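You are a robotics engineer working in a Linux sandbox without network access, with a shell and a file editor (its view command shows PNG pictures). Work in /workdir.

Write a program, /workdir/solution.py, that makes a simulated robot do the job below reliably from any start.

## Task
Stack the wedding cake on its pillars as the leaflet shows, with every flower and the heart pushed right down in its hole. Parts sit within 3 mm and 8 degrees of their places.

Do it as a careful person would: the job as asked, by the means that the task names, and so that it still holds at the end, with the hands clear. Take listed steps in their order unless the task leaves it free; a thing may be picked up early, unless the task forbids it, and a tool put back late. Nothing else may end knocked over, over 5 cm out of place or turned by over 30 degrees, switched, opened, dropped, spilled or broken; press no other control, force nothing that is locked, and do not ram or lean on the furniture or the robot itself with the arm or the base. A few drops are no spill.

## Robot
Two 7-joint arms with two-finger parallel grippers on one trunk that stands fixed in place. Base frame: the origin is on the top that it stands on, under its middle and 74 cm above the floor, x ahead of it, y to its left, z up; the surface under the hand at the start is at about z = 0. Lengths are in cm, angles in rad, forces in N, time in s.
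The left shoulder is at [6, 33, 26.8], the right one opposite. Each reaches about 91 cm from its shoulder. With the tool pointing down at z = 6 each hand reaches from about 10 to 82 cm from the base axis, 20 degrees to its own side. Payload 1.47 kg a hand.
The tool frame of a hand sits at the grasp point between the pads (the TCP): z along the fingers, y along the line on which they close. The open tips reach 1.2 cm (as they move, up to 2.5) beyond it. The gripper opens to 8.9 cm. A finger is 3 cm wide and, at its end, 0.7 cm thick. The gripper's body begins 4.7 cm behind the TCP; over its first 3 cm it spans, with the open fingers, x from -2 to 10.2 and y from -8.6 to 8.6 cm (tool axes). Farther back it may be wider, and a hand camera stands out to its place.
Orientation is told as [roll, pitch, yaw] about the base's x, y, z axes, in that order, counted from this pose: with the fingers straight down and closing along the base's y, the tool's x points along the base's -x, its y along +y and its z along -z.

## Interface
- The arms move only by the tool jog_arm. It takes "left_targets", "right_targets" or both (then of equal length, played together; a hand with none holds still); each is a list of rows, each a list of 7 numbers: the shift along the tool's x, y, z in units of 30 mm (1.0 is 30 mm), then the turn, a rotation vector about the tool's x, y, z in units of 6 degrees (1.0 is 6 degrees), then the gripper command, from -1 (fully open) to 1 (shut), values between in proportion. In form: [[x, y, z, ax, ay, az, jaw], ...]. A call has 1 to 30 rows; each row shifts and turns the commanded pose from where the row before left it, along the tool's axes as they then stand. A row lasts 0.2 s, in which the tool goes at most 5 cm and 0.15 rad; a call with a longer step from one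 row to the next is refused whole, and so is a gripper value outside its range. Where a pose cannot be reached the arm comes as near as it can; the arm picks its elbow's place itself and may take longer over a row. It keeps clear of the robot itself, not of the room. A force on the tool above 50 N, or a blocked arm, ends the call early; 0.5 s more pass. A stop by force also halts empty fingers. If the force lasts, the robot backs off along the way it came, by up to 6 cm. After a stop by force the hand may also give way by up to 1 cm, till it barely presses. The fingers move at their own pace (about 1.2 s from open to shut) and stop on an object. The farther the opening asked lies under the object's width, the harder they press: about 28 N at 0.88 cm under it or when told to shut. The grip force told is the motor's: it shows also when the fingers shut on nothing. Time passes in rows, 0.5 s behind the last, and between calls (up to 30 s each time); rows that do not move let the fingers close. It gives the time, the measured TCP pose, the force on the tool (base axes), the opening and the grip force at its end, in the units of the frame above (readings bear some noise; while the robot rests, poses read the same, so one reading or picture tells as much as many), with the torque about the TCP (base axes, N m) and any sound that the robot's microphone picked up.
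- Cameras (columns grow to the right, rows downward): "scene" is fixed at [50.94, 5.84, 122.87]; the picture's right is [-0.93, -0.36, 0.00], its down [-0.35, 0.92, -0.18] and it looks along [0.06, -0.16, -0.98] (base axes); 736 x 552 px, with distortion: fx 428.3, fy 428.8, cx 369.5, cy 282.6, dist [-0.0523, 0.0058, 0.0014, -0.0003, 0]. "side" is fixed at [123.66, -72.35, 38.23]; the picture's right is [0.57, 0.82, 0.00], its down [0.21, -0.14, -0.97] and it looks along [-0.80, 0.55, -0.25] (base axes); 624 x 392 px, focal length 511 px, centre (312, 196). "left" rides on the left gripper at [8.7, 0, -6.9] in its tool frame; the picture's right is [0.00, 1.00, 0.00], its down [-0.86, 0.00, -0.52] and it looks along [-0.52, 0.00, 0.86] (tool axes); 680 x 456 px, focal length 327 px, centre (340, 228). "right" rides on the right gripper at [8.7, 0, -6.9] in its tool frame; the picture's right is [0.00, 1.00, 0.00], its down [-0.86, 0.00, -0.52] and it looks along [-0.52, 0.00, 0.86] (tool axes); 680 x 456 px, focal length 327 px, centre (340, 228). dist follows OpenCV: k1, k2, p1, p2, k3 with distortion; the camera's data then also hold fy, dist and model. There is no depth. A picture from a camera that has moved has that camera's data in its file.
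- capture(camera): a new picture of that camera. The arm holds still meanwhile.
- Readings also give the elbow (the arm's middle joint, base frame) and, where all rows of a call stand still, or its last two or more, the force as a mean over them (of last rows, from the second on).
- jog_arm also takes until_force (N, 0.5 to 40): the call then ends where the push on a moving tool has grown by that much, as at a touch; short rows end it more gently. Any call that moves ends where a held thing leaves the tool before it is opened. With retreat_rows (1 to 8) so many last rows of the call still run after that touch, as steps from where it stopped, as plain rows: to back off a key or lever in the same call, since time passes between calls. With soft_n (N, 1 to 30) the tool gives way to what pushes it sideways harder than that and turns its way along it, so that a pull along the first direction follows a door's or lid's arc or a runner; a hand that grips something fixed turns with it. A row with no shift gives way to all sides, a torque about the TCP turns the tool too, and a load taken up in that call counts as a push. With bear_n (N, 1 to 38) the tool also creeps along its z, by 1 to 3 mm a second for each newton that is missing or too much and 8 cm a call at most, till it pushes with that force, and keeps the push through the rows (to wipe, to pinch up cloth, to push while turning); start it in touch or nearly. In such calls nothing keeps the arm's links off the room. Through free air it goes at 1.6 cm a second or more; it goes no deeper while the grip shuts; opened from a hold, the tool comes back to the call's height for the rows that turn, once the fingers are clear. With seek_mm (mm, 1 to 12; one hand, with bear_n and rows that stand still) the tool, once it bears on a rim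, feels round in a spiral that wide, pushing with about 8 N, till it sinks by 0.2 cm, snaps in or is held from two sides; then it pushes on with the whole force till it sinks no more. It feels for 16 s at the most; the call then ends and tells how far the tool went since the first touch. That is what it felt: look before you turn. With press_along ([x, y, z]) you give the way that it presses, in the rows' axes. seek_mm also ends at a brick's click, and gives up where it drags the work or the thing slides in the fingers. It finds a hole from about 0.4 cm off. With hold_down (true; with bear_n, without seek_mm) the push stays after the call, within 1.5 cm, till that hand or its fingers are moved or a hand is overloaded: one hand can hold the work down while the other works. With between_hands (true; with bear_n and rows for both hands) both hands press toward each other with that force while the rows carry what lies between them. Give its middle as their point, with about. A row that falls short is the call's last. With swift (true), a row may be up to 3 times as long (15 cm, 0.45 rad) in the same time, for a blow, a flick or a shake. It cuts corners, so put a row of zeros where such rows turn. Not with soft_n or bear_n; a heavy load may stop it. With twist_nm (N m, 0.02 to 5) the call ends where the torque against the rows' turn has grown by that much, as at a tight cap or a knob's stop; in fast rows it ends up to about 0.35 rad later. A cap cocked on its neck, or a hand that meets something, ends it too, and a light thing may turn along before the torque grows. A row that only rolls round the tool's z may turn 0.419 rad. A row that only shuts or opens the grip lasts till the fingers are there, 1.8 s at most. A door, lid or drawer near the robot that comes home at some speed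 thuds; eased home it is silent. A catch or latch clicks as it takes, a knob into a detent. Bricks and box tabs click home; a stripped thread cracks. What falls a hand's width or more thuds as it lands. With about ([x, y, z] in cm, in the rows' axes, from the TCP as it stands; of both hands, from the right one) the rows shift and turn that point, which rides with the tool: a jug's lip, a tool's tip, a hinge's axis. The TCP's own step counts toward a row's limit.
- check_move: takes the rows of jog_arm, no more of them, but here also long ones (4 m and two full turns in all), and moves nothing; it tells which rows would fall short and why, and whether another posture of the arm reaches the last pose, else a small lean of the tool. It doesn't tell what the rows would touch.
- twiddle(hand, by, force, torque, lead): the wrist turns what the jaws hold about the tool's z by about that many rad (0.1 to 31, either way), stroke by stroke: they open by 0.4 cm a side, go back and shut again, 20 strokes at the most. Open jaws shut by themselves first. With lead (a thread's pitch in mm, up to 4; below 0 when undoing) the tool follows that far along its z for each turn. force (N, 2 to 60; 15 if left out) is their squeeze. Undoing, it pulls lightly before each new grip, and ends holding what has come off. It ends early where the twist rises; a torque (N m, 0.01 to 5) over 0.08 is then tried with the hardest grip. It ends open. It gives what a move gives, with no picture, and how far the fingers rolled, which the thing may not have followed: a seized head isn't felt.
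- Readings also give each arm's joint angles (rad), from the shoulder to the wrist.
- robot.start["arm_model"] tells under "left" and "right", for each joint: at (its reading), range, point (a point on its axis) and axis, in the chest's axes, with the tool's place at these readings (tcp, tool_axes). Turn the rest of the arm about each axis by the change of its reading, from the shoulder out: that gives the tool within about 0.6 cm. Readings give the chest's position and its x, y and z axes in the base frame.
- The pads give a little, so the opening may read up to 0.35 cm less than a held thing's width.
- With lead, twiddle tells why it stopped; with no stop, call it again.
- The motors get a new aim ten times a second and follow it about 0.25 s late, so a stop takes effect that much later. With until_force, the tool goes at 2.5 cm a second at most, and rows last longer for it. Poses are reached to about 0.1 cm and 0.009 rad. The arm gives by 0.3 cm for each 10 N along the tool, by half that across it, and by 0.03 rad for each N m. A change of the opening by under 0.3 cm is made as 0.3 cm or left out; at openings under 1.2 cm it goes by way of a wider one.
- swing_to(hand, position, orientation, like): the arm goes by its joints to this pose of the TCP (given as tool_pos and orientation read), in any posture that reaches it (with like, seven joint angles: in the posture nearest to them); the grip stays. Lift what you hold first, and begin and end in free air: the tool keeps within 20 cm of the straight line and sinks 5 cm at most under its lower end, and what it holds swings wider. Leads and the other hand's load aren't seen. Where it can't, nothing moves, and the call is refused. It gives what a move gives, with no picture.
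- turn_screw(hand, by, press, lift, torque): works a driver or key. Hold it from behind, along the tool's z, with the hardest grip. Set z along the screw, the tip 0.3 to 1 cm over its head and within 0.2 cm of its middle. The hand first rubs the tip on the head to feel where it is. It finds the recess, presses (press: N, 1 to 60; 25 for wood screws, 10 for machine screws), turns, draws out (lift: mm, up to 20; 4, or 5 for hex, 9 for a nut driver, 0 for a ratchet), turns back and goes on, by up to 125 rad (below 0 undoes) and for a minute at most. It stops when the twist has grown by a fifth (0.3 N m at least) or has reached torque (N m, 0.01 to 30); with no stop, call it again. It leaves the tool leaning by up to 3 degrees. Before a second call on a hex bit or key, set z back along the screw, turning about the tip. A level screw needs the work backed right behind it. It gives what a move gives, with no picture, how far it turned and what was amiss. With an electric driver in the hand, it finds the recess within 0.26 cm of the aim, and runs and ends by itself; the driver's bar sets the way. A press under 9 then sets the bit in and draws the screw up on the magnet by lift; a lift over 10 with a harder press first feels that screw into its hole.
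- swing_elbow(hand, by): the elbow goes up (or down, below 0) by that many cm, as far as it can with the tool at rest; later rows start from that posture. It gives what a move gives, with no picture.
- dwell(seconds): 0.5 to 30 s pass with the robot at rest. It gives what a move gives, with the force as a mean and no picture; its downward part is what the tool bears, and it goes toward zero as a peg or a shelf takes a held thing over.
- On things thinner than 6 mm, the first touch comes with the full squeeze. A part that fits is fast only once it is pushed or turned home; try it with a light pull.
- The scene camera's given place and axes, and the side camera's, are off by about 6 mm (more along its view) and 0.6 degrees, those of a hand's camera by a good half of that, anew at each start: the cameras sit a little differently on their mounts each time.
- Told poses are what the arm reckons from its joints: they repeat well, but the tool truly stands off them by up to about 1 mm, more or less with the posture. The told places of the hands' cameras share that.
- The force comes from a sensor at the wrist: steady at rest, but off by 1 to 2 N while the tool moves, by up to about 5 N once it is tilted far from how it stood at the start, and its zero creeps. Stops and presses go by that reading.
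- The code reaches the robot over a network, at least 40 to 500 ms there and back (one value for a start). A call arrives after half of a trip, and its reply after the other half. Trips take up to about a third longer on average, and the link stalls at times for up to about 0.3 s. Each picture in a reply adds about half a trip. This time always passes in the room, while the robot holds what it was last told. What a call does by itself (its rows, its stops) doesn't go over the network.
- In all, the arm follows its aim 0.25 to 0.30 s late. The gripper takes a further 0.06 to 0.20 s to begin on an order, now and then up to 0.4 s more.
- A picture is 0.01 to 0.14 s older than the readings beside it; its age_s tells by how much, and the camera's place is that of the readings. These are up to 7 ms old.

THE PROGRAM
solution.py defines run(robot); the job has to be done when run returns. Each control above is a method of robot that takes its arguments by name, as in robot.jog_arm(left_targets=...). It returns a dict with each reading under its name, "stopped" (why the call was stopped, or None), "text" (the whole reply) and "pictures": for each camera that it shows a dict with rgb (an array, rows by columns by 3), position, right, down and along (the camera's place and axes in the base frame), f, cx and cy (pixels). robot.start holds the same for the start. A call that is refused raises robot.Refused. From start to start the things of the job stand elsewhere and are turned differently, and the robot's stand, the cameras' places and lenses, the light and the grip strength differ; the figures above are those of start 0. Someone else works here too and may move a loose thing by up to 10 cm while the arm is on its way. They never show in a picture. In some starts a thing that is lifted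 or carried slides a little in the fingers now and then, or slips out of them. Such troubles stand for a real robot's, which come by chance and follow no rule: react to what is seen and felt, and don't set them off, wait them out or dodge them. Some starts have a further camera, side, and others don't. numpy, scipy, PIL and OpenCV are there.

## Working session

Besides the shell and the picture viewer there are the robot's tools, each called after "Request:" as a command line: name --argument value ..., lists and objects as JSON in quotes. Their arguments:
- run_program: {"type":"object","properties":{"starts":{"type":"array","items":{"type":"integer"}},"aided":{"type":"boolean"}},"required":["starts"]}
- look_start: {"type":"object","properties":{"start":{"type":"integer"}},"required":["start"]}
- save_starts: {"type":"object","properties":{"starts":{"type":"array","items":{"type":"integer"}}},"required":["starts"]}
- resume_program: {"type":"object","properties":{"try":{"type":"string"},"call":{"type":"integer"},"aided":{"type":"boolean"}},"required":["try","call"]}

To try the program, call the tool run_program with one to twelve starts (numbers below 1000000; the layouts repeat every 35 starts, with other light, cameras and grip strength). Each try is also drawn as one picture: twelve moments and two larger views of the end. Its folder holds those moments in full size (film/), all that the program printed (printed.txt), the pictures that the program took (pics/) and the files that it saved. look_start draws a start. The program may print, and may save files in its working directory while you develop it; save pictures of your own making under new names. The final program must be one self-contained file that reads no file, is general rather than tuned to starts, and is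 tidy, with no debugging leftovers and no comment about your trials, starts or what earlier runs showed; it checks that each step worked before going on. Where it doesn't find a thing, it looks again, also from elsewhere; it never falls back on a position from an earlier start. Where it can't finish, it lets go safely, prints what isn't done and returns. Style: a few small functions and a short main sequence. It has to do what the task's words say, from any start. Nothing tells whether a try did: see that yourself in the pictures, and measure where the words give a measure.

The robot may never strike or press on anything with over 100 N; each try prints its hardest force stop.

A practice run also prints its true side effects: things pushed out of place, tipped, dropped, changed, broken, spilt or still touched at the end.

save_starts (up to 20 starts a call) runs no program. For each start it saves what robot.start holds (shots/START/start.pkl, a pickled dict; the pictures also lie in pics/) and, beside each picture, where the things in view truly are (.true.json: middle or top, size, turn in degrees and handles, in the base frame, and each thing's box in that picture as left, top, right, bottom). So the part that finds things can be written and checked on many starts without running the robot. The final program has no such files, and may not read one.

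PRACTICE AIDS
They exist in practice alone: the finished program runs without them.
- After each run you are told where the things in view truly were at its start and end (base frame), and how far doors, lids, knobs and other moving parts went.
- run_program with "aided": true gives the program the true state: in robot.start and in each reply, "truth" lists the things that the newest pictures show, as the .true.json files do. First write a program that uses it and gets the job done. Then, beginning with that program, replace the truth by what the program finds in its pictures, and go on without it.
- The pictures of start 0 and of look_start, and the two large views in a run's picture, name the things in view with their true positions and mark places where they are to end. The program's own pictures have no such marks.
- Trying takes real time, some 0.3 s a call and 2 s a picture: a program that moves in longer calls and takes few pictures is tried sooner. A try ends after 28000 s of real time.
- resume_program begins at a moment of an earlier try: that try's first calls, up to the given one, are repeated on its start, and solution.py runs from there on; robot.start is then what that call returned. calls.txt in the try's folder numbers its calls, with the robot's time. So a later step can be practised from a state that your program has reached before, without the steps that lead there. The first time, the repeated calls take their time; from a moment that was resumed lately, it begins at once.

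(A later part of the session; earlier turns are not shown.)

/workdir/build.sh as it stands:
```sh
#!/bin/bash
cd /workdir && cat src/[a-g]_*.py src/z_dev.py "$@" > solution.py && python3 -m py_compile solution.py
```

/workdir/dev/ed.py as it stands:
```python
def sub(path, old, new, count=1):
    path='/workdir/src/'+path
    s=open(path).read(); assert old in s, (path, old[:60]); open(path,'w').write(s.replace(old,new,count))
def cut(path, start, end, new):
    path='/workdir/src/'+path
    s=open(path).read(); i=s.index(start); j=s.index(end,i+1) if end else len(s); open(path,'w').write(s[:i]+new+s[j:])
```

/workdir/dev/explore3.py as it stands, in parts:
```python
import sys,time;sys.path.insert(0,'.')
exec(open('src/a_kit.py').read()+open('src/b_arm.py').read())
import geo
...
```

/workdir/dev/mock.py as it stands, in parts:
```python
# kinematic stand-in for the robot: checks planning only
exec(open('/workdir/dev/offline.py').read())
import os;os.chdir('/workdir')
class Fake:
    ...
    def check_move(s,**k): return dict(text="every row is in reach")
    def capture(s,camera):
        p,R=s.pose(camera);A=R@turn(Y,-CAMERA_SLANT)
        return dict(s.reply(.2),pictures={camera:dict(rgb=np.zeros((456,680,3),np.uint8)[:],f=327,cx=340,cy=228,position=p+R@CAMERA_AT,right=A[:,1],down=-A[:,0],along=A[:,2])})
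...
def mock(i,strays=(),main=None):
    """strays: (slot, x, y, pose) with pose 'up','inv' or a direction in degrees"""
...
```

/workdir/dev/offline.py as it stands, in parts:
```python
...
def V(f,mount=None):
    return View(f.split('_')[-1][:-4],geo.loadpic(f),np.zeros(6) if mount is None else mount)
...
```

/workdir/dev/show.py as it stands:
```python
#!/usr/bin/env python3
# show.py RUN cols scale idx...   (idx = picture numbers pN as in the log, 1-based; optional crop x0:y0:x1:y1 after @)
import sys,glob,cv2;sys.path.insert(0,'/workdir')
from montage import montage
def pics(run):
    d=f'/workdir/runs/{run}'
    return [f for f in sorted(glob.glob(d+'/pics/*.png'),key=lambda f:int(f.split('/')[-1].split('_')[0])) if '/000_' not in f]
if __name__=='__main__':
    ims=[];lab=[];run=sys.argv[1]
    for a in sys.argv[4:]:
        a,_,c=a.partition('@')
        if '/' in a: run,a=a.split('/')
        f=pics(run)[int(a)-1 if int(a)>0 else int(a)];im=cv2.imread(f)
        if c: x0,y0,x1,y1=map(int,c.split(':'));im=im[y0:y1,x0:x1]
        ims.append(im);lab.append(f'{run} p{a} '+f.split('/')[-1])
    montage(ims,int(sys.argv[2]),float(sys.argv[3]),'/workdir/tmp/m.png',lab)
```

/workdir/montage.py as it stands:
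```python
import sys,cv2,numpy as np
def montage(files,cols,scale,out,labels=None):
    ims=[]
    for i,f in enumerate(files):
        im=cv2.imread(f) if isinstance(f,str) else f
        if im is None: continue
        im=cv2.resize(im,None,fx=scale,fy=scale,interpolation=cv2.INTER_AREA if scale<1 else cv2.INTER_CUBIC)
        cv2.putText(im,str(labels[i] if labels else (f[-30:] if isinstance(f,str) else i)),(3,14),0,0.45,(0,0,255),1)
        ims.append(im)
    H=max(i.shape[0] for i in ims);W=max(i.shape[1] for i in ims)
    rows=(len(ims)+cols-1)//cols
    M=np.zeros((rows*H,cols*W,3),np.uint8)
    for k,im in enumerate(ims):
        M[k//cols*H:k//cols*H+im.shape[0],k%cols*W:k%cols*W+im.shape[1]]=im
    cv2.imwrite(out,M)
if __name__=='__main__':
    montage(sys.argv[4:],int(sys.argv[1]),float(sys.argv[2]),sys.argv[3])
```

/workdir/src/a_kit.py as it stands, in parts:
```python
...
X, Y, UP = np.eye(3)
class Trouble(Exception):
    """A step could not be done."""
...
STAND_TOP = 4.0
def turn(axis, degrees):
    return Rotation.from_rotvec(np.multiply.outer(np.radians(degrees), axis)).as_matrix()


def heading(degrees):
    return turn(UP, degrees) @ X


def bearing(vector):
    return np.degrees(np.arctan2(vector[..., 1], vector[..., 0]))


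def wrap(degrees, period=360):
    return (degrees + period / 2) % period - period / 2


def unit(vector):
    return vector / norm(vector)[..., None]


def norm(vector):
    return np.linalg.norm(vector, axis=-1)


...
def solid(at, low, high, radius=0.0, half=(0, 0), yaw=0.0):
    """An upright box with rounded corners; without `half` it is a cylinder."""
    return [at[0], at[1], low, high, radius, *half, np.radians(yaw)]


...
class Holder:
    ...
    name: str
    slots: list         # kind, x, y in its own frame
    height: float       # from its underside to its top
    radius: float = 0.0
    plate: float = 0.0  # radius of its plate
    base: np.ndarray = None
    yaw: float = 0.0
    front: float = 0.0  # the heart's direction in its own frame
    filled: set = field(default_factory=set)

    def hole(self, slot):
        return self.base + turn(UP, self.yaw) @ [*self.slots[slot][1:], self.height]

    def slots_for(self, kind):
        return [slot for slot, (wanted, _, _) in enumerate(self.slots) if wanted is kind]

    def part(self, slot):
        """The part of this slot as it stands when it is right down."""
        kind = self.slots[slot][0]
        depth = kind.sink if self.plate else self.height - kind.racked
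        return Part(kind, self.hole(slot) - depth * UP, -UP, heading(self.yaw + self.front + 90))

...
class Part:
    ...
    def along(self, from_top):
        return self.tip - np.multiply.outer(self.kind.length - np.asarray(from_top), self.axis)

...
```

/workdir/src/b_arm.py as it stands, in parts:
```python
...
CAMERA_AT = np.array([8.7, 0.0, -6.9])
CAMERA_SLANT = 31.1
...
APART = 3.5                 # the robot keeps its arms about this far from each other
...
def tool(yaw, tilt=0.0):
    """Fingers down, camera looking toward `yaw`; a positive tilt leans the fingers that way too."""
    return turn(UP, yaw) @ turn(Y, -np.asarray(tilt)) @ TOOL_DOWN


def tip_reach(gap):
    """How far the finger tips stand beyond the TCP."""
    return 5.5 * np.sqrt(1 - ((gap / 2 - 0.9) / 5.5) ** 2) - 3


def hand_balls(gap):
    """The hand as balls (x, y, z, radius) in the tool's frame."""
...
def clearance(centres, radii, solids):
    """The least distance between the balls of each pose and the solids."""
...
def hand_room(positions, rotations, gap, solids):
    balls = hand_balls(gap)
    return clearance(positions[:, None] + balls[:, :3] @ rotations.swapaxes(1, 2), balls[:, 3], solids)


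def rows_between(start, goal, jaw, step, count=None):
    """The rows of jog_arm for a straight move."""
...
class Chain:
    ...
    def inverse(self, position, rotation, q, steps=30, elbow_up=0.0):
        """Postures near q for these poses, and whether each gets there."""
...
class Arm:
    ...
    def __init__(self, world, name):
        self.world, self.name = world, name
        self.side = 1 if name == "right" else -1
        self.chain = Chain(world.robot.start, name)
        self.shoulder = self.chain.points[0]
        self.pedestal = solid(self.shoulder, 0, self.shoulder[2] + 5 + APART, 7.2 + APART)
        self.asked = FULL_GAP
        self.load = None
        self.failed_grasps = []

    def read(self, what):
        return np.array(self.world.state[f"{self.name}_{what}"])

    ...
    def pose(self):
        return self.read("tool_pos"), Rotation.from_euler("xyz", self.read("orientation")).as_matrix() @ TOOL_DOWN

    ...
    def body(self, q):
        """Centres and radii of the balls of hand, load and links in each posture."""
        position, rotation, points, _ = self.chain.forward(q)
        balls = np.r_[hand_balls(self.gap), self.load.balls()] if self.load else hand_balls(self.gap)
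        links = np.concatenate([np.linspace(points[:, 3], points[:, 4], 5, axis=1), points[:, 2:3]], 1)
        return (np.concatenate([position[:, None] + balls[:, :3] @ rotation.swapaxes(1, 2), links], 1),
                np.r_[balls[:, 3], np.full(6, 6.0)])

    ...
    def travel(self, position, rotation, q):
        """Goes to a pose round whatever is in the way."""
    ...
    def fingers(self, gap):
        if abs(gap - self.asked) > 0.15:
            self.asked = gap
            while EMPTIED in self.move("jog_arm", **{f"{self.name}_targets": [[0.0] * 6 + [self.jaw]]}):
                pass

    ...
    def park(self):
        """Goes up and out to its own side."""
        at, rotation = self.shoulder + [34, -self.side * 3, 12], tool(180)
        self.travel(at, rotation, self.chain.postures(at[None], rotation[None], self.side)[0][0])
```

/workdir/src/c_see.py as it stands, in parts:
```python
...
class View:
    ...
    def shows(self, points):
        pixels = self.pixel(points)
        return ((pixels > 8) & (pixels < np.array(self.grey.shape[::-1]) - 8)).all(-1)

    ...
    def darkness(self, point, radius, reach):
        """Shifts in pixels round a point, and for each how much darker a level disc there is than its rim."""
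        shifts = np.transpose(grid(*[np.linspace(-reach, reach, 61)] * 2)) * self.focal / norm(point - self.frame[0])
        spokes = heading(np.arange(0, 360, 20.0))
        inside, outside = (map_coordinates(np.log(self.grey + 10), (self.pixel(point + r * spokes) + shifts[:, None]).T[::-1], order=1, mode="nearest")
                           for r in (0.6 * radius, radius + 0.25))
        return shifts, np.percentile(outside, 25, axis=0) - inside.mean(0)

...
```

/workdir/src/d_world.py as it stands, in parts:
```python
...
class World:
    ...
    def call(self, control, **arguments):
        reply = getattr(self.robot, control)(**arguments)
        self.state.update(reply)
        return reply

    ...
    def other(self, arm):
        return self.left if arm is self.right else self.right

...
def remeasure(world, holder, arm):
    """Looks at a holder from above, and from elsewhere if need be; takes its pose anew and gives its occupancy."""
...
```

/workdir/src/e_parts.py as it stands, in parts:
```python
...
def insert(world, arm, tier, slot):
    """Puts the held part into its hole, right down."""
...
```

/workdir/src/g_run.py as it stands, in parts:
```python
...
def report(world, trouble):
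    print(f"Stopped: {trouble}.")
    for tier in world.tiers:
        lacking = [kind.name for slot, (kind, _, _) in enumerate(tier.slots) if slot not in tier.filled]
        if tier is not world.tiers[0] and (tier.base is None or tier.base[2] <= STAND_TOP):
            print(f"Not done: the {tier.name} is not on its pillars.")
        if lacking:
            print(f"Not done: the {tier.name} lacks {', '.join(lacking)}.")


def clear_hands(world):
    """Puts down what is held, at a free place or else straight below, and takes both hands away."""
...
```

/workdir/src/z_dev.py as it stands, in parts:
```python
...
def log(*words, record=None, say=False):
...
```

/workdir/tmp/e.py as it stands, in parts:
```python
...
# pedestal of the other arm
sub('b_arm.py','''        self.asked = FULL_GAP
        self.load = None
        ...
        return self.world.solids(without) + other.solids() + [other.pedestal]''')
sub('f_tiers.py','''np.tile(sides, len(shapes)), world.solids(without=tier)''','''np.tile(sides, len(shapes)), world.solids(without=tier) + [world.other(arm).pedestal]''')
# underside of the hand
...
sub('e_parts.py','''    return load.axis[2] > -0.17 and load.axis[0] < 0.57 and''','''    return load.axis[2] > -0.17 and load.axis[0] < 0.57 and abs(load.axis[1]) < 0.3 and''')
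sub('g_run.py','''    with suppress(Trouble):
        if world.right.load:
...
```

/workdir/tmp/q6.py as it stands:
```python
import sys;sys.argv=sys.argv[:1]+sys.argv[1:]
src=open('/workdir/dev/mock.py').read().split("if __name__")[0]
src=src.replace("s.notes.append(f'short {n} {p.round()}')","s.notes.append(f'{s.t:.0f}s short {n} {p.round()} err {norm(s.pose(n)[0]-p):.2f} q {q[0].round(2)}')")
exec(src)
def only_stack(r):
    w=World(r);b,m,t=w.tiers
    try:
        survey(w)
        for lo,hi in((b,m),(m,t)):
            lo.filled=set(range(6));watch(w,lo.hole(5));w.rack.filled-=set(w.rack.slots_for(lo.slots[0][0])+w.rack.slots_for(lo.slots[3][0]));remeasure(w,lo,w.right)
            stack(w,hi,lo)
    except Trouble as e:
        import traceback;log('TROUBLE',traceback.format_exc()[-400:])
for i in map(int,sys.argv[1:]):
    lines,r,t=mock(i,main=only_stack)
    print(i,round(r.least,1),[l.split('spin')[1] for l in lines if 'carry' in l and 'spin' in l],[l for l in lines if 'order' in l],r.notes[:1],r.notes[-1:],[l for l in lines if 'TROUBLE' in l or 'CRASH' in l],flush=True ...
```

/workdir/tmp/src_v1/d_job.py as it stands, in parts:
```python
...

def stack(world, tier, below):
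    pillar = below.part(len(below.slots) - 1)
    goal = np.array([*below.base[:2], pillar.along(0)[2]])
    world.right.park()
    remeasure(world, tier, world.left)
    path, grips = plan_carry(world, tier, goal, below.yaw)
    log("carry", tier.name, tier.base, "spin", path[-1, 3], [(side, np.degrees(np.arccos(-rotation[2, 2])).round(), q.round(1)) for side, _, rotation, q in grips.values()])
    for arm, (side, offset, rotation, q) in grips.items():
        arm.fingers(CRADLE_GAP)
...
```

View /workdir/runs/018_start122/film.png

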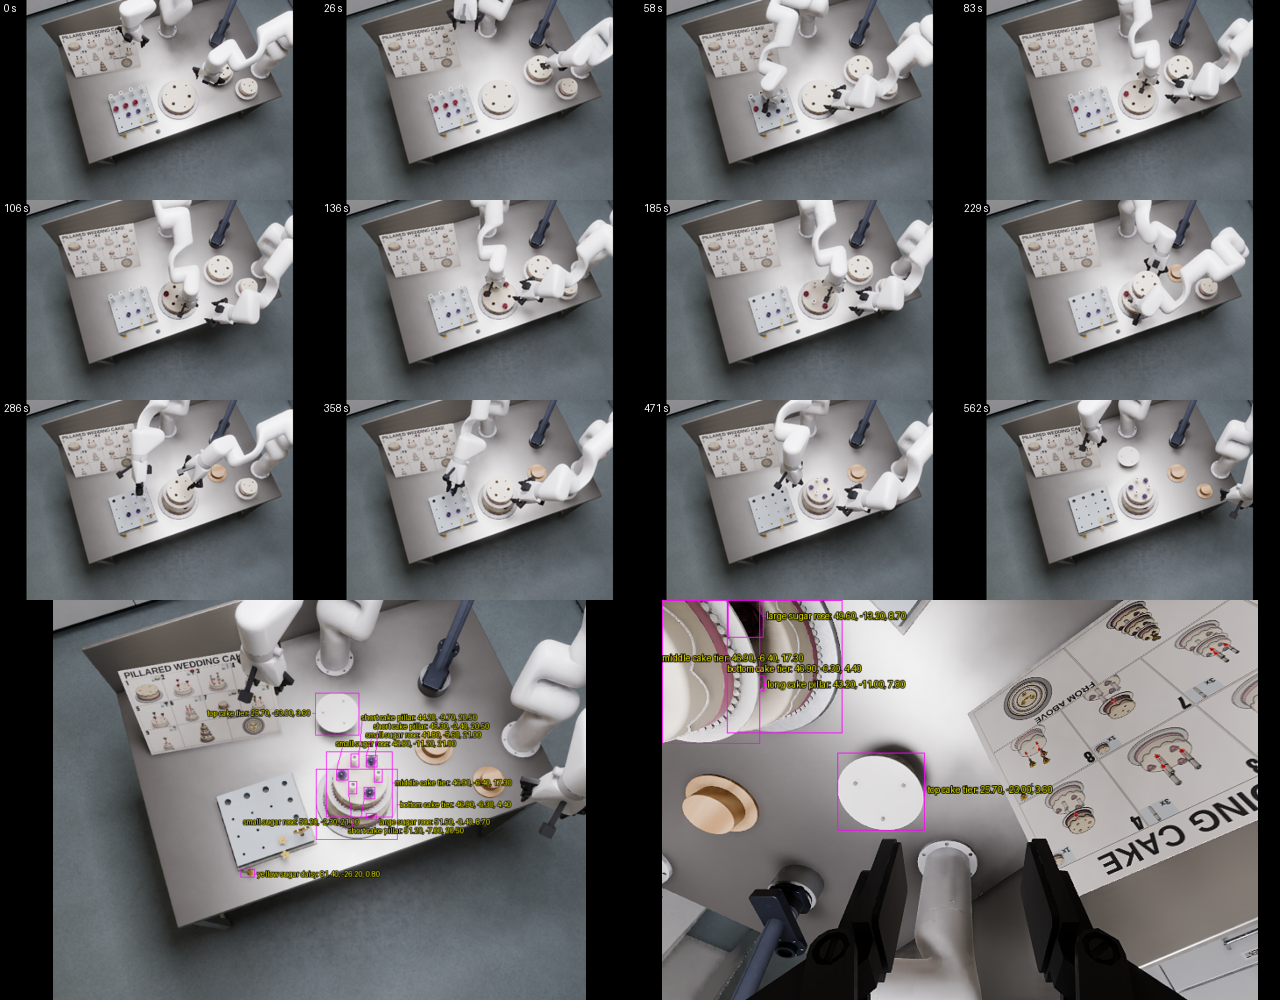

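```bash
cd /workdir && tail -22 runs/018_start122/log.txt | cut -c1-260 | head -18; echo; tail -12 runs/018_start126/log.txt | cut -c1-260; sed -n '262,300p' runs/018_start126/calls.txt | cut -c1-200; ls runs/018_start126/film
```

```text
[279|p70|452s|34m]   gripped 1.91 28.0 [-0.1  0.9  0.4]
[285|p72|460s|35m] sight short pillar tip [-0.11  0.07  0.  ] head [-0.  0.  0.] [array([-0.04, -0.19]), array([0.03, 0.03])] gap 1.91
[287|p72|466s|36m]   push 3 depth 6.56 of 6.55 True [-0.1  0.5  1.1] 1.91
[290|p73|469s|36m]   after True
[293|p74|473s|36m] before pick short pillar seen True cost 0.0 axis [0. 0. 1.] z [ 0.  0. -1.]
[295|p74|477s|37m]   gripped 1.91 28.2 [0.3 0.7 0.2]
[301|p76|484s|37m] sight short pillar tip [-0.18  0.07 -0.  ] head [-0. -0.  0.] [array([-0.07, -0.17]), array([-0.07, -0.04])] gap 1.91
[303|p76|491s|38m]   push 3 depth 6.54 of 6.55 True [0.2 0.7 0.7] 1.91
[306|p77|494s|38m]   after True
[309|p78|497s|38m] checked middle tier [0, 1, 2, 3, 4, 5] [] [46.74 -6.29 14.35] 21.7
[313|p78|508s|39m] carry top tier [23.72 28.76  4.  ] spin 10.0 [(50.0, 0.8), (230.0, 1.6)]
[313|p78|508s|39m]   check every row is in reach
[317|p80|514s|40m]   forces [array([-0.3,  0.4,  0.7]), array([ 0.8,  0.6, -0.1])]
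[320|p80|518s|40m]   forces [array([ 1.7,  1.9, -0.3]), array([-1.2, -0.9, -1.2])]
[320|p80|518s|40m]   weight 2.1
[324|p80|533s|42m]   forces [array([0.9, 3.3, 0.2]), array([-1.8, -2.6,  3.2])]
[326|p80|536s|42m]   forces [array([0.4, 3.5, 1. ]), array([-1.6, -2.2,  4.4])]
[326|p80|536s|42m] PEGS missed [0. 0. 0.]

[242|p61|418s|33m]   gripped 1.91 28.2 [-0.4  0.1 -0.7]
[248|p63|426s|34m] sight short pillar tip [0.01 0.   0.  ] head [-0. -0.  0.] [array([-0.  , -0.12]), array([-0.15, -0.12])] gap 1.91
[250|p63|434s|35m]   push 3 depth 6.54 of 6.55 True [-0.4 -0.4  0.2] 1.91
[253|p64|436s|35m]   after True
[256|p65|441s|36m] checked middle tier [0, 1, 2, 3, 4, 5] [] [35.41 -9.67 14.35] 16.0
[261|p65|453s|36m] carry top tier [19.53 26.87  4.  ] spin 2.0 [(95.0, 2.5), (275.0, 0.9)]
[261|p65|453s|36m]   check every row is in reach
[273|p69|482s|38m]   placed True False [ -8.69  38.92 -22.2 ] 12.2
[280|p70|499s|39m] carry top tier [26.71 29.25  4.  ] spin -12.0 [(60.0, 0.4), (240.0, 0.2)]
[280|p70|499s|39m]   check every row is in reach
[290|p73|522s|41m] TROUBLE the top tier is not in sight
[291|p73|525s|41m] end
262 452.8 s swing_to
263 453.1 s check_move
264 453.3 s capture
265 453.8 s capture
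266 458.8 s jog_arm
267 460.9 s jog_arm
268 462.8 s swing_to
269 465.4 s swing_to
270 467.0 s jog_arm
271 471.9 s swing_to
272 473.1 s swing_to
273 473.4 s capture
274 481.8 s swing_to
275 482.1 s capture
276 484.8 s jog_arm
277 486.8 s swing_to
278 487.1 s capture
279 488.9 s jog_arm
280 490.6 s jog_arm
281 496.3 s swing_to
282 498.6 s swing_to
283 498.9 s check_move
284 502.9 s jog_arm
285 504.8 s jog_arm
286 508.2 s swing_to
287 509.8 s jog_arm
288 512.4 s swing_to
289 512.8 s capture
290 516.1 s swing_to
291 516.4 s capture
292 521.7 s swing_to
293 522.1 s capture
294 525.2 s swing_to
00_0s.png
01_29s.png
02_57s.png
03_86s.png
04_112s.png
05_140s.png
06_175s.png
07_222s.png
08_276s.png
09_361s.png
10_449s.png
11_525s.png
```

```bash
cd /workdir && python3 dev/show.py 018_start126 3 0.62 66 67 68 69 018_start122/79 018_start122/80
```

```text
(no output)
```

View /workdir/tmp/m.png

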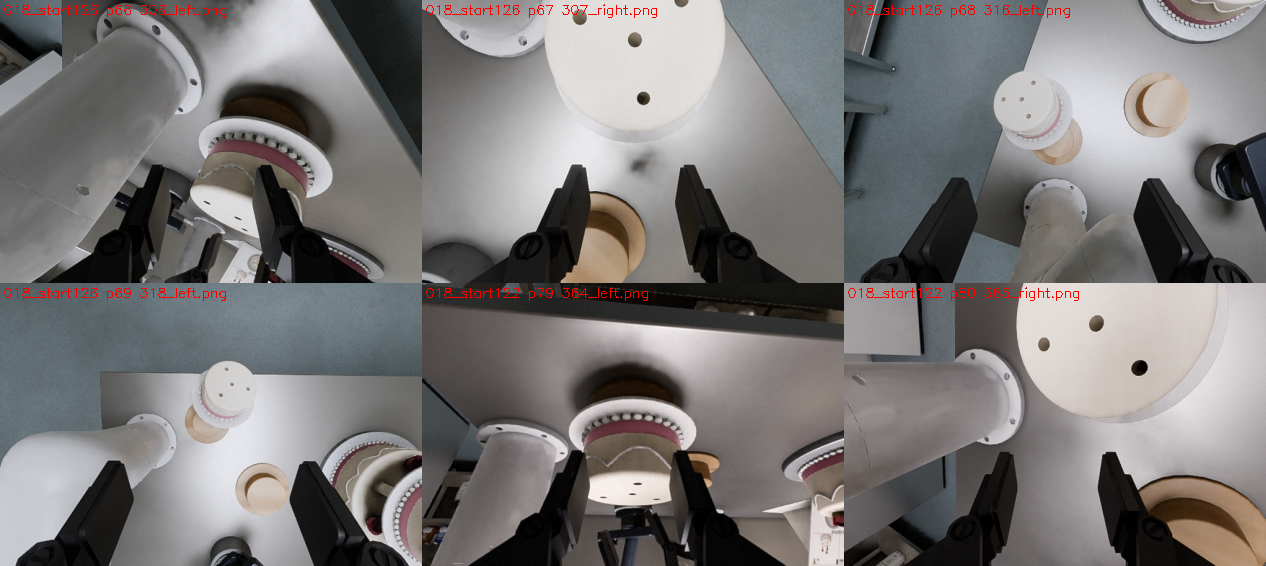

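```bash
cd /workdir && grep -c "PEGS missed" runs/0*/log.txt | grep -v ":0"; cat > tmp/q13.py <<'E'
exec(open('/workdir/dev/offline.py').read())
import re
for run in sorted(glob.glob('/workdir/runs/01[58]_*')):
    run=os.path.basename(run);L=open(f'/workdir/runs/{run}/log.txt').read().splitlines();P=pics(run)
    for i,l in enumerate(L):
        if '] carry ' not in l: continue
        n=int(re.search(r'\|p(\d+)',l).group(1));c=np.array([float(x) for x in re.search(r'tier \[(.*?)\]',l).group(1).split()]);out=[]
        for f in P[n:n+2]:
            v=V(f);o,A=v.frame;camz=A[:,2];y=A[:,0]
            z=turn(y,CAMERA_SLANT)@camz;x=np.cross(y,z);p=o-np.c_[x,y,z]@CAMERA_AT
            r=unit((p-c)*[1,1,0]);tilt=np.degrees(np.arcsin(abs(x[2]/np.hypot(x[2],z[2]))))*np.sign(x[2]);lean=np.degrees(np.arcsin(y[2]))
            out.append((v.camera[0],round(bearing(r)%360),round(tilt),round(lean)))
        F=[np.array(eval(x.split('forces')[1].replace('array',''))) for x in L[i+1:i+8] if 'forces' in x][:4]
        print(run[4:],l.split('carry')[1][:4],out,[(round(float(norm(f[0,:2]-F[0][0,:2]+F[0][1,:2]-f[1,:2]))/2,1),*(F[0][:,2]-f[:,2]).round(1).tolist()) for f in F[1:]])
E
python3 tmp/q13.py
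```

```text
runs/018_start122/log.txt:1
runs/018_start45/log.txt:9
start75  mid [('l', 40, -16, 0), ('r', 226, 14, -12)] [(4.3, 2.1, 1.6), (4.2, 2.2, 2.0), (4.0, 1.5, 1.6)]
start75  top [('l', 45, -16, 0), ('r', 225, 20, 0)] [(2.9, 1.0, 1.0), (3.2, 1.0, 0.6), (3.8, 0.8, 0.6)]
start87  mid [('l', 355, -16, 12), ('r', 170, -25, 0)] [(3.0, 2.0, 2.3), (4.9, 2.1, 2.3), (4.8, 2.5, 2.2)]
start87  top [('l', 45, -25, 0), ('r', 226, 20, -12)] [(3.7, 1.0, 1.4), (3.2, 0.8, 0.8), (3.2, 1.3, 1.1)]
start91  mid [('l', 355, -16, 12), ('r', 169, -16, -12)] [(3.7, 2.0, 2.1), (5.4, 1.8, 1.9), (4.5, 1.7, 1.6)]
start91  top [('l', 45, -25, 0), ('r', 231, 14, -12)] [(3.8, 1.2, 0.8), (3.0, 1.1, 0.8), (3.2, 1.1, 0.5)]
start98  mid [('l', 45, -16, 0), ('r', 225, 14, -12)] [(3.7, 2.3, 2.1), (3.7, 1.9, 1.9), (5.0, 1.8, 0.1)]
start98  top [('l', 45, -25, 0), ('r', 225, 20, 0)] [(3.6, 1.0, 1.2), (3.8, 0.8, 1.0), (4.0, 1.2, 1.1)]
start110  mid [('l', 39, -16, 0), ('r', 226, 14, -12)] [(2.6, 2.4, 2.3), (3.1, 2.2, 2.0), (4.0, 0.3, 1.3)]
start110  top [('l', 49, -25, 0), ('r', 231, 14, -12)] [(3.3, 1.2, 1.3), (2.8, 1.1, 1.2), (3.1, 1.0, 1.2)]
start122  mid [('l', 356, -16, 12), ('r', 170, -25, 0)] [(3.6, 2.3, 2.0), (4.3, 1.9, 2.3), (5.3, 1.7, 1.3)]
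start122  top [('l', 51, -25, 0), ('r', 231, 14, -24)] [(2.5, 1.0, 1.1), (3.6, 0.5, -3.3), (3.3, -0.3, -4.5)]
start126  mid [('l', 356, -16, 12), ('r', 169, -16, -12)] [(3.1, 2.4, 2.2), (4.7, 2.0, 2.0), (4.6, 2.1, 2.0)]
start126  top [('l', 94, -25, -24), ('r', 275, 20, 0)] []
start126  top [('l', 167, 26, 0), ('l', 237, 26, 0)] []
start45  mid [('l', 44, -16, 0), ('r', 236, -16, 12)] [(3.3, 1.7, 2.0), (3.8, 1.5, 2.1), (3.6, 1.4, -0.7)]
start45  mid [('l', 330, 26, 0), ('r', 323, 0, 0)] [(2.8, 2.4, 2.5), (3.1, 1.8, 2.3), (3.7, 1.2, -0.8)]
start45  top [('l', 44, -25, 0), ('r', 225, 20, 0)] [(2.6, 1.1, 1.2), (1.5, 1.1, 1.0), (1.9, 1.4, 1.2)]
```

```bash
cd /workdir && grep -h "placed True True" runs/01*/log.txt | cut -d']' -f2- | tr '\n' ';'; cat > src/f_tiers.py <<'E'
# ---------------------------------------------------------------- tiers

CRADLE_GAP = 5.0
HAND_RISE = 9           # how far above the plate the hands begin and end
SQUEEZE = -0.5          # how far inside its rim the fingers aim while they carry it
WIDE, WIDER = 0.4, 0.8  # how far outside its rim their tips come down and go up

Hold = namedtuple("Hold", "cost side offset rotation hook postures")


def cradle(plate, tilt, lean):
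    """A hand at the +x side of a plate, its slanted fingers under the rim: pose from the plate's middle, and how far the tips hook under."""
    rotation, balls = turn(X, lean) @ tool(180 * (tilt > 0), tilt), hand_balls(CRADLE_GAP)
    rest = tip_reach(CRADLE_GAP) - 1.7 - abs(lean) / 50
    edges = np.array([[-1.55 * np.sign(tilt), side * CRADLE_GAP / 2, rest] for side in (-1, 1)]) @ rotation.T
    edges += np.outer((edges[:, 2].mean() - edges[:, 2]) / rotation[2, 2], rotation[:, 2])
    chord = edges[1] - edges[0]
    outward = unit(np.cross(chord, UP)) * np.sign(chord[1])
    position, square = outward * np.sqrt(plate ** 2 - chord @ chord / 4) - edges.mean(0), turn(UP, -bearing(outward))
    centres = position + balls[:, :3] @ rotation.T
    return square @ position, square @ rotation, (plate + balls[:, 3] - norm(centres[:, :2]))[centres[:, 2] < 0].max()


def hand_poses(hold, station, out, rise=0):
    """The poses of one or many holds, with the tier at a station (x, y, z, turn) and the fingers `out` from its rim."""
    spin, outward = turn(UP, station[3]), np.asarray(out + hold.hook * (out > 0))[..., None] * heading(hold.side)
    return station[:3] + rise * UP + (hold.offset + outward) @ spin.T, spin @ hold.rotation


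def carry_path(start, goal, spin):
    """The stations of a tier on its way up, across and down."""
    high = max(start[2], goal[2]) + 2.5
    corners = np.array([[*start, 0], [*start[:2], high, 0], [*goal[:2], high, spin], [*goal, spin]])
    return np.concatenate([np.linspace(a, b, count, endpoint=False) for a, b, count in zip(corners, corners[1:], (5, 12, 1))] + [corners[3:]])


def holds(world, arm, tier, path):
    """The holds by which this hand can carry a tier along a path."""
    options = []
    for tilt, lean in product((-14, -20, -26, 16, 20, 25), (-12, 0, 12)):
        offset, rotation, hook = cradle(tier.plate, tilt, lean)
        options += [(abs(lean) / 30 + abs(abs(tilt) - 22) / 20, side, turn(UP, side) @ offset, turn(UP, side) @ rotation, hook, 0)
                    for side in np.arange(-10, 135, 5.0) + 180 * (arm is world.right)]
    every, solids = Hold(*map(np.array, zip(*options))), world.solids(without=tier) + [world.other(arm).pedestal]
    room = np.min([hand_room(*hand_poses(every, path[k], out), CRADLE_GAP, solids)
                   for k, out in ((0, 0), (0, WIDE), (1, 0), (-1, 0), (-1, WIDER))], 0)
    if room.max() <= 0.2:
        return []
    roomy, room = Hold(*(column[room > 0.2] for column in every)), room[room > 0.2]
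    q, awkward = arm.chain.postures(*hand_poses(roomy, path[0], WIDE), arm.side)
    entry, able = arm.chain.inverse(*hand_poses(roomy, path[0], WIDE, HAND_RISE), q, 10)
    postures = [entry, q]
    for station, out, rise in [(station, 0, 0) for station in path] + [(path[-1], WIDER, HAND_RISE * share) for share in (0, 0.5, 1)]:
        q, reached = arm.chain.inverse(*hand_poses(roomy, station, out, rise), q, 5)
        able &= reached & (np.abs(q - postures[-1]).max(1) < 0.7)
        postures.append(q)
    postures = np.stack(postures, 1)
    strain = np.max([postures[..., 3] - 2.9, 0.9 - postures[..., 3], np.abs(postures[..., 4]) - 2.8], (0, 2)).clip(0)
    costs = np.where(able, roomy.cost + 1.5 * (2 - room).clip(0) + awkward / 2 + 6 * strain, np.inf)
    return [Hold(*row) for row in zip(*roomy._replace(cost=costs, postures=postures)) if np.isfinite(row[0])]


def plan_carry(world, tier, goal, yaw):
    """Paths for a tier, each with two holds that lie about opposite each other and keep the arms apart; the best first."""
    plans, given, least = [], [], wrap(yaw - tier.yaw, 120)
    for spin in (least, least - 120 * np.sign(least)):
        path = carry_path(tier.base, goal, spin)
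        plans += [(a.cost + b.cost + abs(b.side - a.side - 180) / 10 + abs(spin) / 60, path, a, b)
                  for a, b in product(holds(world, world.left, tier, path), holds(world, world.right, tier, path)) if abs(b.side - a.side - 180) <= 15]
    for _, path, left, right in sorted(plans, key=lambda plan: plan[0]):
        postures = np.stack([left.postures[::4], right.postures[::4]], 1)
        if all(np.abs(postures - other).max() > 0.25 for other in given) and \
                all(clearance(*world.right.body(q[None]), world.left.solids(other)) > 0 for other, q in postures):
            given.append(postures)
            yield path, {world.left: left, world.right: right}


class Cradle:
    """Both hands, moved as one about the middle of a tier."""

    def __init__(self, world, grips):
        self.world, self.grips = world, grips
        self.aims = {arm: arm.pose for arm in grips}

    def rows(self, stations, out, step):
        """Both hands' rows through the stations, and the poses where they end."""
        rows, poses = {arm: [] for arm in self.grips}, self.aims
        for station in stations:
            goals = {arm: hand_poses(hold, station, out) for arm, hold in self.grips.items()}
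            count = max(len(rows_between(poses[arm], goals[arm], arm.jaw, step)) for arm in rows)
            for arm in rows:
                rows[arm] += rows_between(poses[arm], goals[arm], arm.jaw, step, count)
            poses = goals
        return {f"{arm.name}_targets": rows[arm] for arm in rows}, poses

    def in_reach(self, path):
        rows, _ = self.rows([*path, path[-1] + [0, 0, HAND_RISE, 0]], WIDE, 30)
        text = self.world.robot.check_move(**rows)["text"]
        log("  check", text[:300], say="fall short" in text)
        return "fall short" not in text

    def move(self, stations, out, step=1.5, **guard):
        """Goes through the stations; tells whether it was stopped."""
        rows, self.aims = self.rows(stations, out, step)
        for first in range(0, len(rows["left_targets"]), 30):
            if self.world.call("jog_arm", **{hand: rows[hand][first:first + 30] for hand in rows}, **guard)["stopped"]:
                self.aims = {arm: arm.pose for arm in self.grips}
                log("  cradle stopped", self.world.state["stopped"], [arm.read("contact_force") for arm in self.grips], say=True)
                return True
        return False

    def weight(self):
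        self.world.call("dwell", seconds=0.5)
        log("  forces", [arm.read("contact_force") for arm in self.grips])
        return -sum(arm.read("contact_force")[2] for arm in self.grips)

    def release(self, station):
        """Draws the fingers outward at the height that they have, then goes up."""
        left = self.world.left
        self.move([np.array([*station[:2], left.pose[0][2] - self.grips[left].offset[2], station[3]])], WIDER, 0.3)
        self.move([station + [0, 0, HAND_RISE, 0]], WIDER + 0.5)


def reach_for(world, tier, below):
    """Brings both hands over the rim of a tier; gives its path and the hands."""
    goal = np.array([*below.base[:2], below.part(len(below.slots) - 1).along(0)[2]])
    for arm in (world.left, world.right):
        arm.fingers(CRADLE_GAP)
    for path, grips in islice(plan_carry(world, tier, goal, below.yaw), 6):
        for order in (1, -1):
            with suppress(Trouble):
                for arm, hold in list(grips.items())[::order]:
                    arm.travel(*hand_poses(hold, path[0], WIDE, HAND_RISE), hold.postures[0])
                hands = Cradle(world, grips)
                log("carry", tier.name, tier.base.round(2), "spin", path[-1, 3].round(), [(h.side, h.cost.round(1), np.degrees(np.arcsin(h.rotation[2, :2])).round().tolist(), h.hook.round(2)) for h in grips.values()])
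                if hands.in_reach(path):
                    return path, hands
                break
            log("  other order", say=True)
            clear_hands(world)
    raise Trouble(f"there is no way to hold the {tier.name}")


def carry(hands, path):
    """Takes a tier along its path, or leaves it where it is if the hands get no hold; tells whether it went along."""
    lifted = False
    if not hands.move(path[:1], WIDE, until_force=4):
        empty = hands.weight()
        hands.move(path[:1], SQUEEZE, 0.3)
        hands.move([path[0] + [0, 0, 1.5, 0]], SQUEEZE, 0.4)
        lifted = hands.weight() > empty + 0.7
        if lifted:
            hands.move(path[1:-1], SQUEEZE)
            hands.weight()  # DEV
            hands.move([path[-1] + [0, 0, 0.5, 0]], SQUEEZE, 0.3)  # DEV
            hands.weight()  # DEV
        hands.move([path[-1 if lifted else 0] - [0, 0, 0.2, 0]], SQUEEZE, 0.3)
        hands.weight()  # DEV
    hands.release(path[-1 if lifted else 0])
    return lifted


def holes_show(world, tier):
    """Whether the hands' cameras see the bare tier where it was found."""
    views = [world.capture("left"), world.capture("right")]
    seen = [any(view.shows(tier.hole(slot)) and view.darkness(tier.hole(slot), kind.hole, 0.4)[1].max() > 0.25 for view in views)
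            for slot, (kind, _, _) in enumerate(tier.slots)]
    return np.mean(seen) >= 0.5


def seated(tier, below):
    """Whether a tier stands so that the pegs under its plate are in the pillars' sockets."""
    return tier.base is not None and norm((tier.base - below.base)[:2]) < 0.3 and abs(wrap(tier.yaw - below.yaw, 120)) < 3.5


def stack(world, tier, below):
    """Moves a tier from its stand onto the pillars of the one below, and sets it anew till it is seen to sit there."""
    stand = solid(tier.base, 0, STAND_TOP, 0.8 * tier.radius)
    for attempt in range(4):
        path, hands = reach_for(world, tier, below)
        moved = (attempt > 0 or holes_show(world, tier)) and carry(hands, path)
        if moved:
            world.fixed.append(stand)
            tier.base, tier.yaw = path[-1, :3], tier.yaw + path[-1, 3]
        world.right.park()
        remeasure(world, tier, world.left)
        log("  placed", moved, (tier.base - path[-1, :3]).round(2), round(wrap(tier.yaw - below.yaw, 120), 1), say=not seated(tier, below))
        if seated(tier, below):
            return
        if tier.base[2] == STAND_TOP:
            remeasure(world, below, world.right)
    raise Trouble(f"the {tier.name} cannot be set on its pillars")


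E
python3 - <<'E'
import sys;sys.path.insert(0,'dev')
from ed import sub,cut
sub('b_arm.py','solid(self.shoulder, 0, self.shoulder[2] + 5 + APART, 7.2 + APART)','solid(self.shoulder, 0, self.shoulder[2] + 5 + APART, 6.2 + APART)')
sub('g_run.py','''    for tier in world.tiers:
        lacking''','''    for below, tier in zip([None, *world.tiers], world.tiers):
        lacking''')
sub('g_run.py','''        if tier is not world.tiers[0] and (tier.base is None or tier.base[2] <= STAND_TOP):''','''        if below and not (tier.stacked):''')
sub('g_run.py','not (tier.stacked)','not tier.stacked')
sub('g_run.py','''    for below, tier in zip([None, *world.tiers], world.tiers):''','''    for tier in world.tiers:''')
sub('g_run.py','if below and not tier.stacked','if tier is not world.tiers[0] and not tier.seated')
sub('a_kit.py','''    filled: set = field(default_factory=set)
''','''    filled: set = field(default_factory=set)
    seated: bool = False    # seen to sit on its pillars
''')
cut('f_tiers.py','def seated(','def stack(','')
sub('f_tiers.py','''        log("  placed", moved, (tier.base - path[-1, :3]).round(2), round(wrap(tier.yaw - below.yaw, 120), 1), say=not seated(tier, below))
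        if seated(tier, below):
''','''        tier.seated = norm(tier.base - path[-1, :3]) < 0.3 and abs(wrap(tier.yaw - below.yaw, 120)) < 3.5
        log("  placed", moved, (tier.base - path[-1, :3]).round(2), round(wrap(tier.yaw - below.yaw, 120), 1), say=not tier.seated)
        if tier.seated:
''')
E
./build.sh && (python3 tmp/q6.py $(seq 0 17) > tmp/ma.txt 2>&1 & python3 tmp/q6.py $(seq 18 34) > tmp/mb.txt 2>&1; wait); cat tmp/ma.txt tmp/mb.txt | sed 's/\.0\b//g; s/, /,/g' | cut -c1-250
```

```text
   placed True True [-0.12  0.02  0.  ] 0.4;   placed True True [-0.03  0.04  0.  ] -0.0;   placed True True [0.02 0.01 0.  ] -0.9;   placed True True [-0.05 -0.07  0.  ] 0.0;   placed True True [0.04 0.06 0.  ] -0.1;   placed True True [-0.01 -0.08  0.  ] -0.1;   placed True True [0.   0.02 0.  ] -0.9;   placed True True [ 0.11 -0.07  0.  ] -0.1;   placed True True [-0.02 -0.06  0.  ] 0.8;   placed True True [0.04 0.04 0.  ] 0.3;   placed True True [-0.03  0.04  0.  ] -0.4;   placed True True [-0.11 -0.03  0.  ] 0.1;   placed True True [-0.    0.05  0.  ] -0.1;   placed True True [0.08 0.06 0.  ] 0.0;   placed True True [0.07 0.04 0.  ] -0.2;0 7.7 [' -4 [(45,0.6,[-20,0],0.41),(225,0.3,[20,0],0.41)]',' -4 [(55,0.6,[-25,0],0.5),(235,0.6,[20,0],0.38)]',' -4 [(55,0.6,[-25,0],0.5),(235,0.6,[20,0],0.38)]'] [] [] [] []
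1 6.1 [' -6 [(25,0.9,[-16,0],0.31),(205,1.9,[14,0],0.26)]',' -6 [(50,0.8,[-20,0],0.38),(230,1.1,[20,-12],0.81)]',' -6 [(50,0.8,[-20,0],0.38),(230,1.1,[20,-12],0.81)]'] [] [] [] []
2 6.4 [' 2 [(40,0.5,[-20,0],0.41),(220,0.5,[14,0],0.26)]',' 2 [(45,0.3,[-20,0],0.38),(225,0.5,[20,0],0.38)]',' 2 [(45,0.3,[-20,0],0.38),(225,0.5,[20,0],0.38)]'] [] [] [] []
3 6.1 [' 80 [(45,0.5,[-20,0],0.41),(225,1.6,[14,-12],0.56)]',' 80 [(50,0.4,[-20,0],0.38),(230,0.2,[20,0],0.38)]',' 80 [(50,0.4,[-20,0],0.38),(230,0.2,[20,0],0.38)]'] [] [] [] []
4 6.6 [' 0 [(45,0.4,[-20,0],0.41),(225,0.4,[20,0],0.41)]',' 0 [(50,0.3,[-20,0],0.38),(230,0.7,[20,0],0.38)]',' 0 [(50,0.3,[-20,0],0.38),(230,0.7,[20,0],0.38)]'] [] [] [] []
5 6.6 [' 0 [(40,0.5,[-20,0],0.41),(225,1.8,[14,-12],0.56)]',' 0 [(50,0.7,[-20,0],0.38),(230,0.5,[20,0],0.38)]',' 0 [(50,0.7,[-20,0],0.38),(230,0.5,[20,0],0.38)]'] [] [] [] []
6 7.3 [' -26 [(45,1.3,[14,0],0.26),(225,0.3,[-20,0],0.41)]',' -26 [(50,1.7,[-24,12],1),(230,0.5,[20,0],0.38)]',' -26 [(50,1.7,[-24,12],1),(230,0.5,[20,0],0.38)]'] [] [] [] []
7 4.2 [' 4 [(10,0.7,[-16,0],0.31),(190,1.9,[14,0],0.26)]',' 4 [(40,0.4,[-20,0],0.38),(220,0.3,[20,0],0.38)]',' 4 [(40,0.4,[-20,0],0.38),(220,0.3,[20,0],0.38)]'] [] [] [] []
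8 4.2 [' 6 [(10,0.5,[-16,0],0.31),(190,2.1,[14,0],0.26)]',' 6 [(45,0.4,[-20,0],0.38),(225,0.9,[20,0],0.38)]',' 6 [(45,0.4,[-20,0],0.38),(225,0.9,[20,0],0.38)]'] [] [] [] []
9 6.5 [' 2 [(25,0.7,[-20,0],0.41),(205,1.8,[14,0],0.26)]',' 2 [(50,0.7,[-20,0],0.38),(230,0.6,[20,0],0.38)]',' 2 [(50,0.7,[-20,0],0.38),(230,0.6,[20,0],0.38)]'] [] [] [] []
10 7.2 [' -2 [(45,1,[-16,0],0.31),(235,1.7,[-16,12],0.64)]',' -2 [(45,0.4,[-25,0],0.5),(225,0.2,[20,0],0.38)]',' -2 [(45,0.4,[-25,0],0.5),(225,0.2,[20,0],0.38)]'] [] [] [] []
11 7.7 [' -2 [(45,0.4,[-20,0],0.41),(230,1.2,[14,0],0.26)]',' -2 [(50,0.4,[-25,0],0.5),(230,0.2,[20,0],0.38)]',' -2 [(50,0.4,[-25,0],0.5),(230,0.2,[20,0],0.38)]'] [] [] [] []
12 7.7 [' -1 [(45,0.5,[-20,0],0.41),(230,1.8,[14,-12],0.56)]',' -1 [(55,0.8,[-25,0],0.5),(235,0.5,[20,0],0.38)]',' -1 [(55,0.8,[-25,0],0.5),(235,0.5,[20,0],0.38)]'] [] [] [] []
13 6.6 [' -3 [(40,0.4,[-20,0],0.41),(225,0.9,[14,0],0.26)]',' -3 [(45,0.3,[-20,0],0.38),(225,0.4,[20,0],0.38)]',' -3 [(45,0.3,[-20,0],0.38),(225,0.4,[20,0],0.38)]'] [] [] [] []
14 7.8 [' -10 [(45,0.5,[-16,0],0.31),(225,1.6,[14,-12],0.56)]',' -10 [(55,0.8,[-25,0],0.5),(235,0.7,[20,0],0.38)]',' -10 [(55,0.8,[-25,0],0.5),(235,0.7,[20,0],0.38)]'] [] [] [] []
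15 7 [' 90 [(-5,0.4,[-20,0],0.41),(170,1,[20,0],0.41)]',' -30 [(55,1.6,[-24,12],1),(235,1.1,[20,0],0.38)]',' -30 [(55,1.6,[-24,12],1),(235,1.1,[20,0],0.38)]'] ['61s   other order'] [] [] []
16 6.8 [' -8 [(45,0.4,[-20,0],0.41),(235,1.6,[-16,12],0.64)]',' -8 [(50,0.8,[-25,0],0.5),(230,0.2,[20,0],0.38)]',' -8 [(50,0.8,[-25,0],0.5),(230,0.2,[20,0],0.38)]'] [] [] [] []
17 5.8 [' 10 [(-5,1.2,[-16,12],0.64),(170,0.9,[-20,0],0.41)]',' 10 [(50,0.9,[-25,0],0.5),(230,1.2,[20,-12],0.81)]',' 10 [(50,0.9,[-25,0],0.5),(230,1.2,[20,-12],0.81)]'] [] [] [] []
18 6.7 [' -1 [(45,1,[-16,0],0.31),(235,2,[-16,12],0.64)]',' -1 [(45,0.5,[-25,0],0.5),(225,0.2,[20,0],0.38)]',' -1 [(45,0.5,[-25,0],0.5),(225,0.2,[20,0],0.38)]'] [] [] [] []
19 7.5 [' -2 [(45,0.4,[-20,0],0.41),(225,0.8,[14,0],0.26)]',' -2 [(55,0.8,[-25,0],0.5),(235,0.7,[20,0],0.38)]',' -2 [(55,0.8,[-25,0],0.5),(235,0.7,[20,0],0.38)]'] [] [] [] []
20 4.9 [' -23 [(45,1,[14,0],0.26),(230,1.1,[14,0],0.26)]',' -23 [(55,1.8,[-24,12],1),(235,0.8,[20,0],0.38)]',' -23 [(55,1.8,[-24,12],1),(235,0.8,[20,0],0.38)]'] [] [] [] []
21 6.6 [' 0 [(-5,1.1,[-20,12],0.8),(170,3.6,[14,12],0.56)]',' 2 [(45,0.7,[-25,0],0.5),(235,1.6,[20,-12],0.81)]',' 2 [(45,0.7,[-25,0],0.5),(235,1.6,[20,-12],0.81)]'] [] [] [] []
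22 4.5 [' 95 [(-5,0.9,[14,0],0.26),(175,2.5,[20,12],0.8)]',' -25 [(60,1.3,[-20,0],0.38),(240,1.3,[20,0],0.38)]',' -25 [(60,1.3,[-20,0],0.38),(240,1.3,[20,0],0.38)]'] [] [] [] []
23 6 [' 34 [(20,0.6,[-20,0],0.41),(200,2,[14,0],0.26)]',' 34 [(45,0.2,[-20,0],0.38),(225,1.2,[20,-12],0.81)]',' 34 [(45,0.2,[-20,0],0.38),(225,1.2,[20,-12],0.81)]'] [] [] [] []
24 6.5 [' 4 [(40,0.5,[-20,0],0.41),(220,1.8,[14,-12],0.56)]',' 4 [(45,0.3,[-20,0],0.38),(225,0.2,[20,0],0.38)]',' 4 [(45,0.3,[-20,0],0.38),(225,0.2,[20,0],0.38)]'] [] [] [] []
25 6.2 [' -3 [(45,0.4,[-20,0],0.41),(225,0.3,[20,0],0.41)]',' -3 [(50,0.9,[-20,0],0.38),(230,0.4,[20,0],0.38)]',' -3 [(50,0.9,[-20,0],0.38),(230,0.4,[20,0],0.38)]'] [] [] [] []
26 6.9 [' -4 [(45,0.4,[-20,0],0.41),(225,1.3,[14,0],0.26)]',' -4 [(50,0.4,[-25,0],0.5),(230,0.2,[20,0],0.38)]',' -4 [(50,0.4,[-25,0],0.5),(230,0.2,[20,0],0.38)]'] [] [] [] []
27 7.2 [' -2 [(40,0.4,[-20,0],0.41),(220,0.8,[14,0],0.26)]',' -2 [(45,0.4,[-20,0],0.38),(225,0.3,[20,0],0.38)]',' -2 [(45,0.4,[-20,0],0.38),(225,0.3,[20,0],0.38)]'] [] [] [] []
28 6.6 [' -4 [(45,0.8,[-16,0],0.31),(230,1,[14,0],0.26)]',' -4 [(50,0.5,[-20,0],0.38),(230,0.4,[20,0],0.38)]',' -4 [(50,0.5,[-20,0],0.38),(230,0.4,[20,0],0.38)]'] [] [] [] []
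29 6.8 [' -2 [(45,0.4,[-20,0],0.41),(240,1.4,[-16,12],0.64)]',' -2 [(50,1,[-25,0],0.5),(230,0.2,[20,0],0.38)]',' -2 [(50,1,[-25,0],0.5),(230,0.2,[20,0],0.38)]'] [] [] [] []
30 7.1 [' 23 [(50,0.4,[-20,0],0.41),(230,0.9,[14,0],0.26)]',' 23 [(55,0.5,[-25,0],0.5),(235,0.3,[20,0],0.38)]',' 23 [(55,0.5,[-25,0],0.5),(235,0.3,[20,0],0.38)]'] [] [] [] []
31 6.6 [' -10 [(45,0.4,[-20,0],0.41),(240,1.3,[-16,12],0.64)]',' -10 [(50,0.8,[-25,0],0.5),(230,0.4,[20,0],0.38)]',' -10 [(50,0.8,[-25,0],0.5),(230,0.4,[20,0],0.38)]'] [] [] [] []
32 5.9 [' 3 [(20,0.9,[-16,0],0.31),(200,1.8,[14,0],0.26)]',' 3 [(45,0.4,[-20,0],0.38),(225,0.3,[20,0],0.38)]',' 3 [(45,0.4,[-20,0],0.38),(225,0.3,[20,0],0.38)]'] [] [] [] []
33 7 [' 0 [(40,0.4,[-20,0],0.41),(220,0.4,[20,0],0.41)]',' 0 [(45,0.3,[-20,0],0.38),(225,0.2,[20,0],0.38)]',' 0 [(45,0.3,[-20,0],0.38),(225,0.2,[20,0],0.38)]'] [] [] [] []
34 6.6 [' -9 [(45,0.5,[-20,0],0.41),(225,0.6,[14,0],0.26)]',' -9 [(55,0.6,[-25,0],0.5),(235,0.4,[20,0],0.38)]',' -9 [(55,0.6,[-25,0],0.5),(235,0.4,[20,0],0.38)]'] [] [] [] []
```

```bash
cd /workdir && sed -i 's/^WIDE, WIDER = 0.4, 0.8 /WIDE, WIDER = 0.5, 0.9 /' src/f_tiers.py && ./build.sh && sed -n 40,100p dev/mock.py | grep -n "holes_show\|dwell\|remeasure\|locate\|weight" ; cat > tmp/q14.py <<'E'
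exec(open('/workdir/tmp/q6.py').read().split("for i in map")[0])
lines,r,t=mock(int(sys.argv[1]),main=only_stack)
for l in lines: print(l[:150])
E
python3 tmp/q14.py 15 | tail -32
```

```text
17:    def locate_holders(w):
43:    ws=iter([0,4,4,4]*9);Cradle.weight=lambda s:(s.world.call('dwell',seconds=.5),next(ws))[1]
49:    G.update(holes_show=lambda *a:True,locate_holders=locate_holders,map_leaflet=map_leaflet,occupancy=occupancy,refine=lambda *a:None,locate=lambda *a:True,spot_loose=spot_loose,heads=heads,flower_at=flower_at,
47s survey [(65.05, -28.28, 135), (44.1, -7.8, 102.0), (20.6, 8.7, 12.0), (24.2, 28.7, 12.0)] set()
69s carry middle tier [20.6  8.7  4. ] spin 90.0 [(-5.0, 0.4, [-20.0, 0.0], 0.41), (170.0, 1.0, [20.0, 0.0], 0.41)]
69s   check every row is in reach
114s   placed True [0. 0. 0.] 0.0
133s carry top tier [24.2 28.7  4. ] spin -30.0 [(55.0, 1.6, [-24.0, 12.0], 1.0), (235.0, 1.1, [20.0, 0.0], 0.38)]
133s   check every row is in reach
162s   placed False [-19.9  36.5 -22.2] 30.0
178s carry top tier [24.2 28.7  4. ] spin -30.0 [(55.0, 1.6, [-24.0, 12.0], 1.0), (235.0, 1.1, [20.0, 0.0], 0.38)]
178s   check every row is in reach
224s   placed True [0. 0. 0.] 0.0
```

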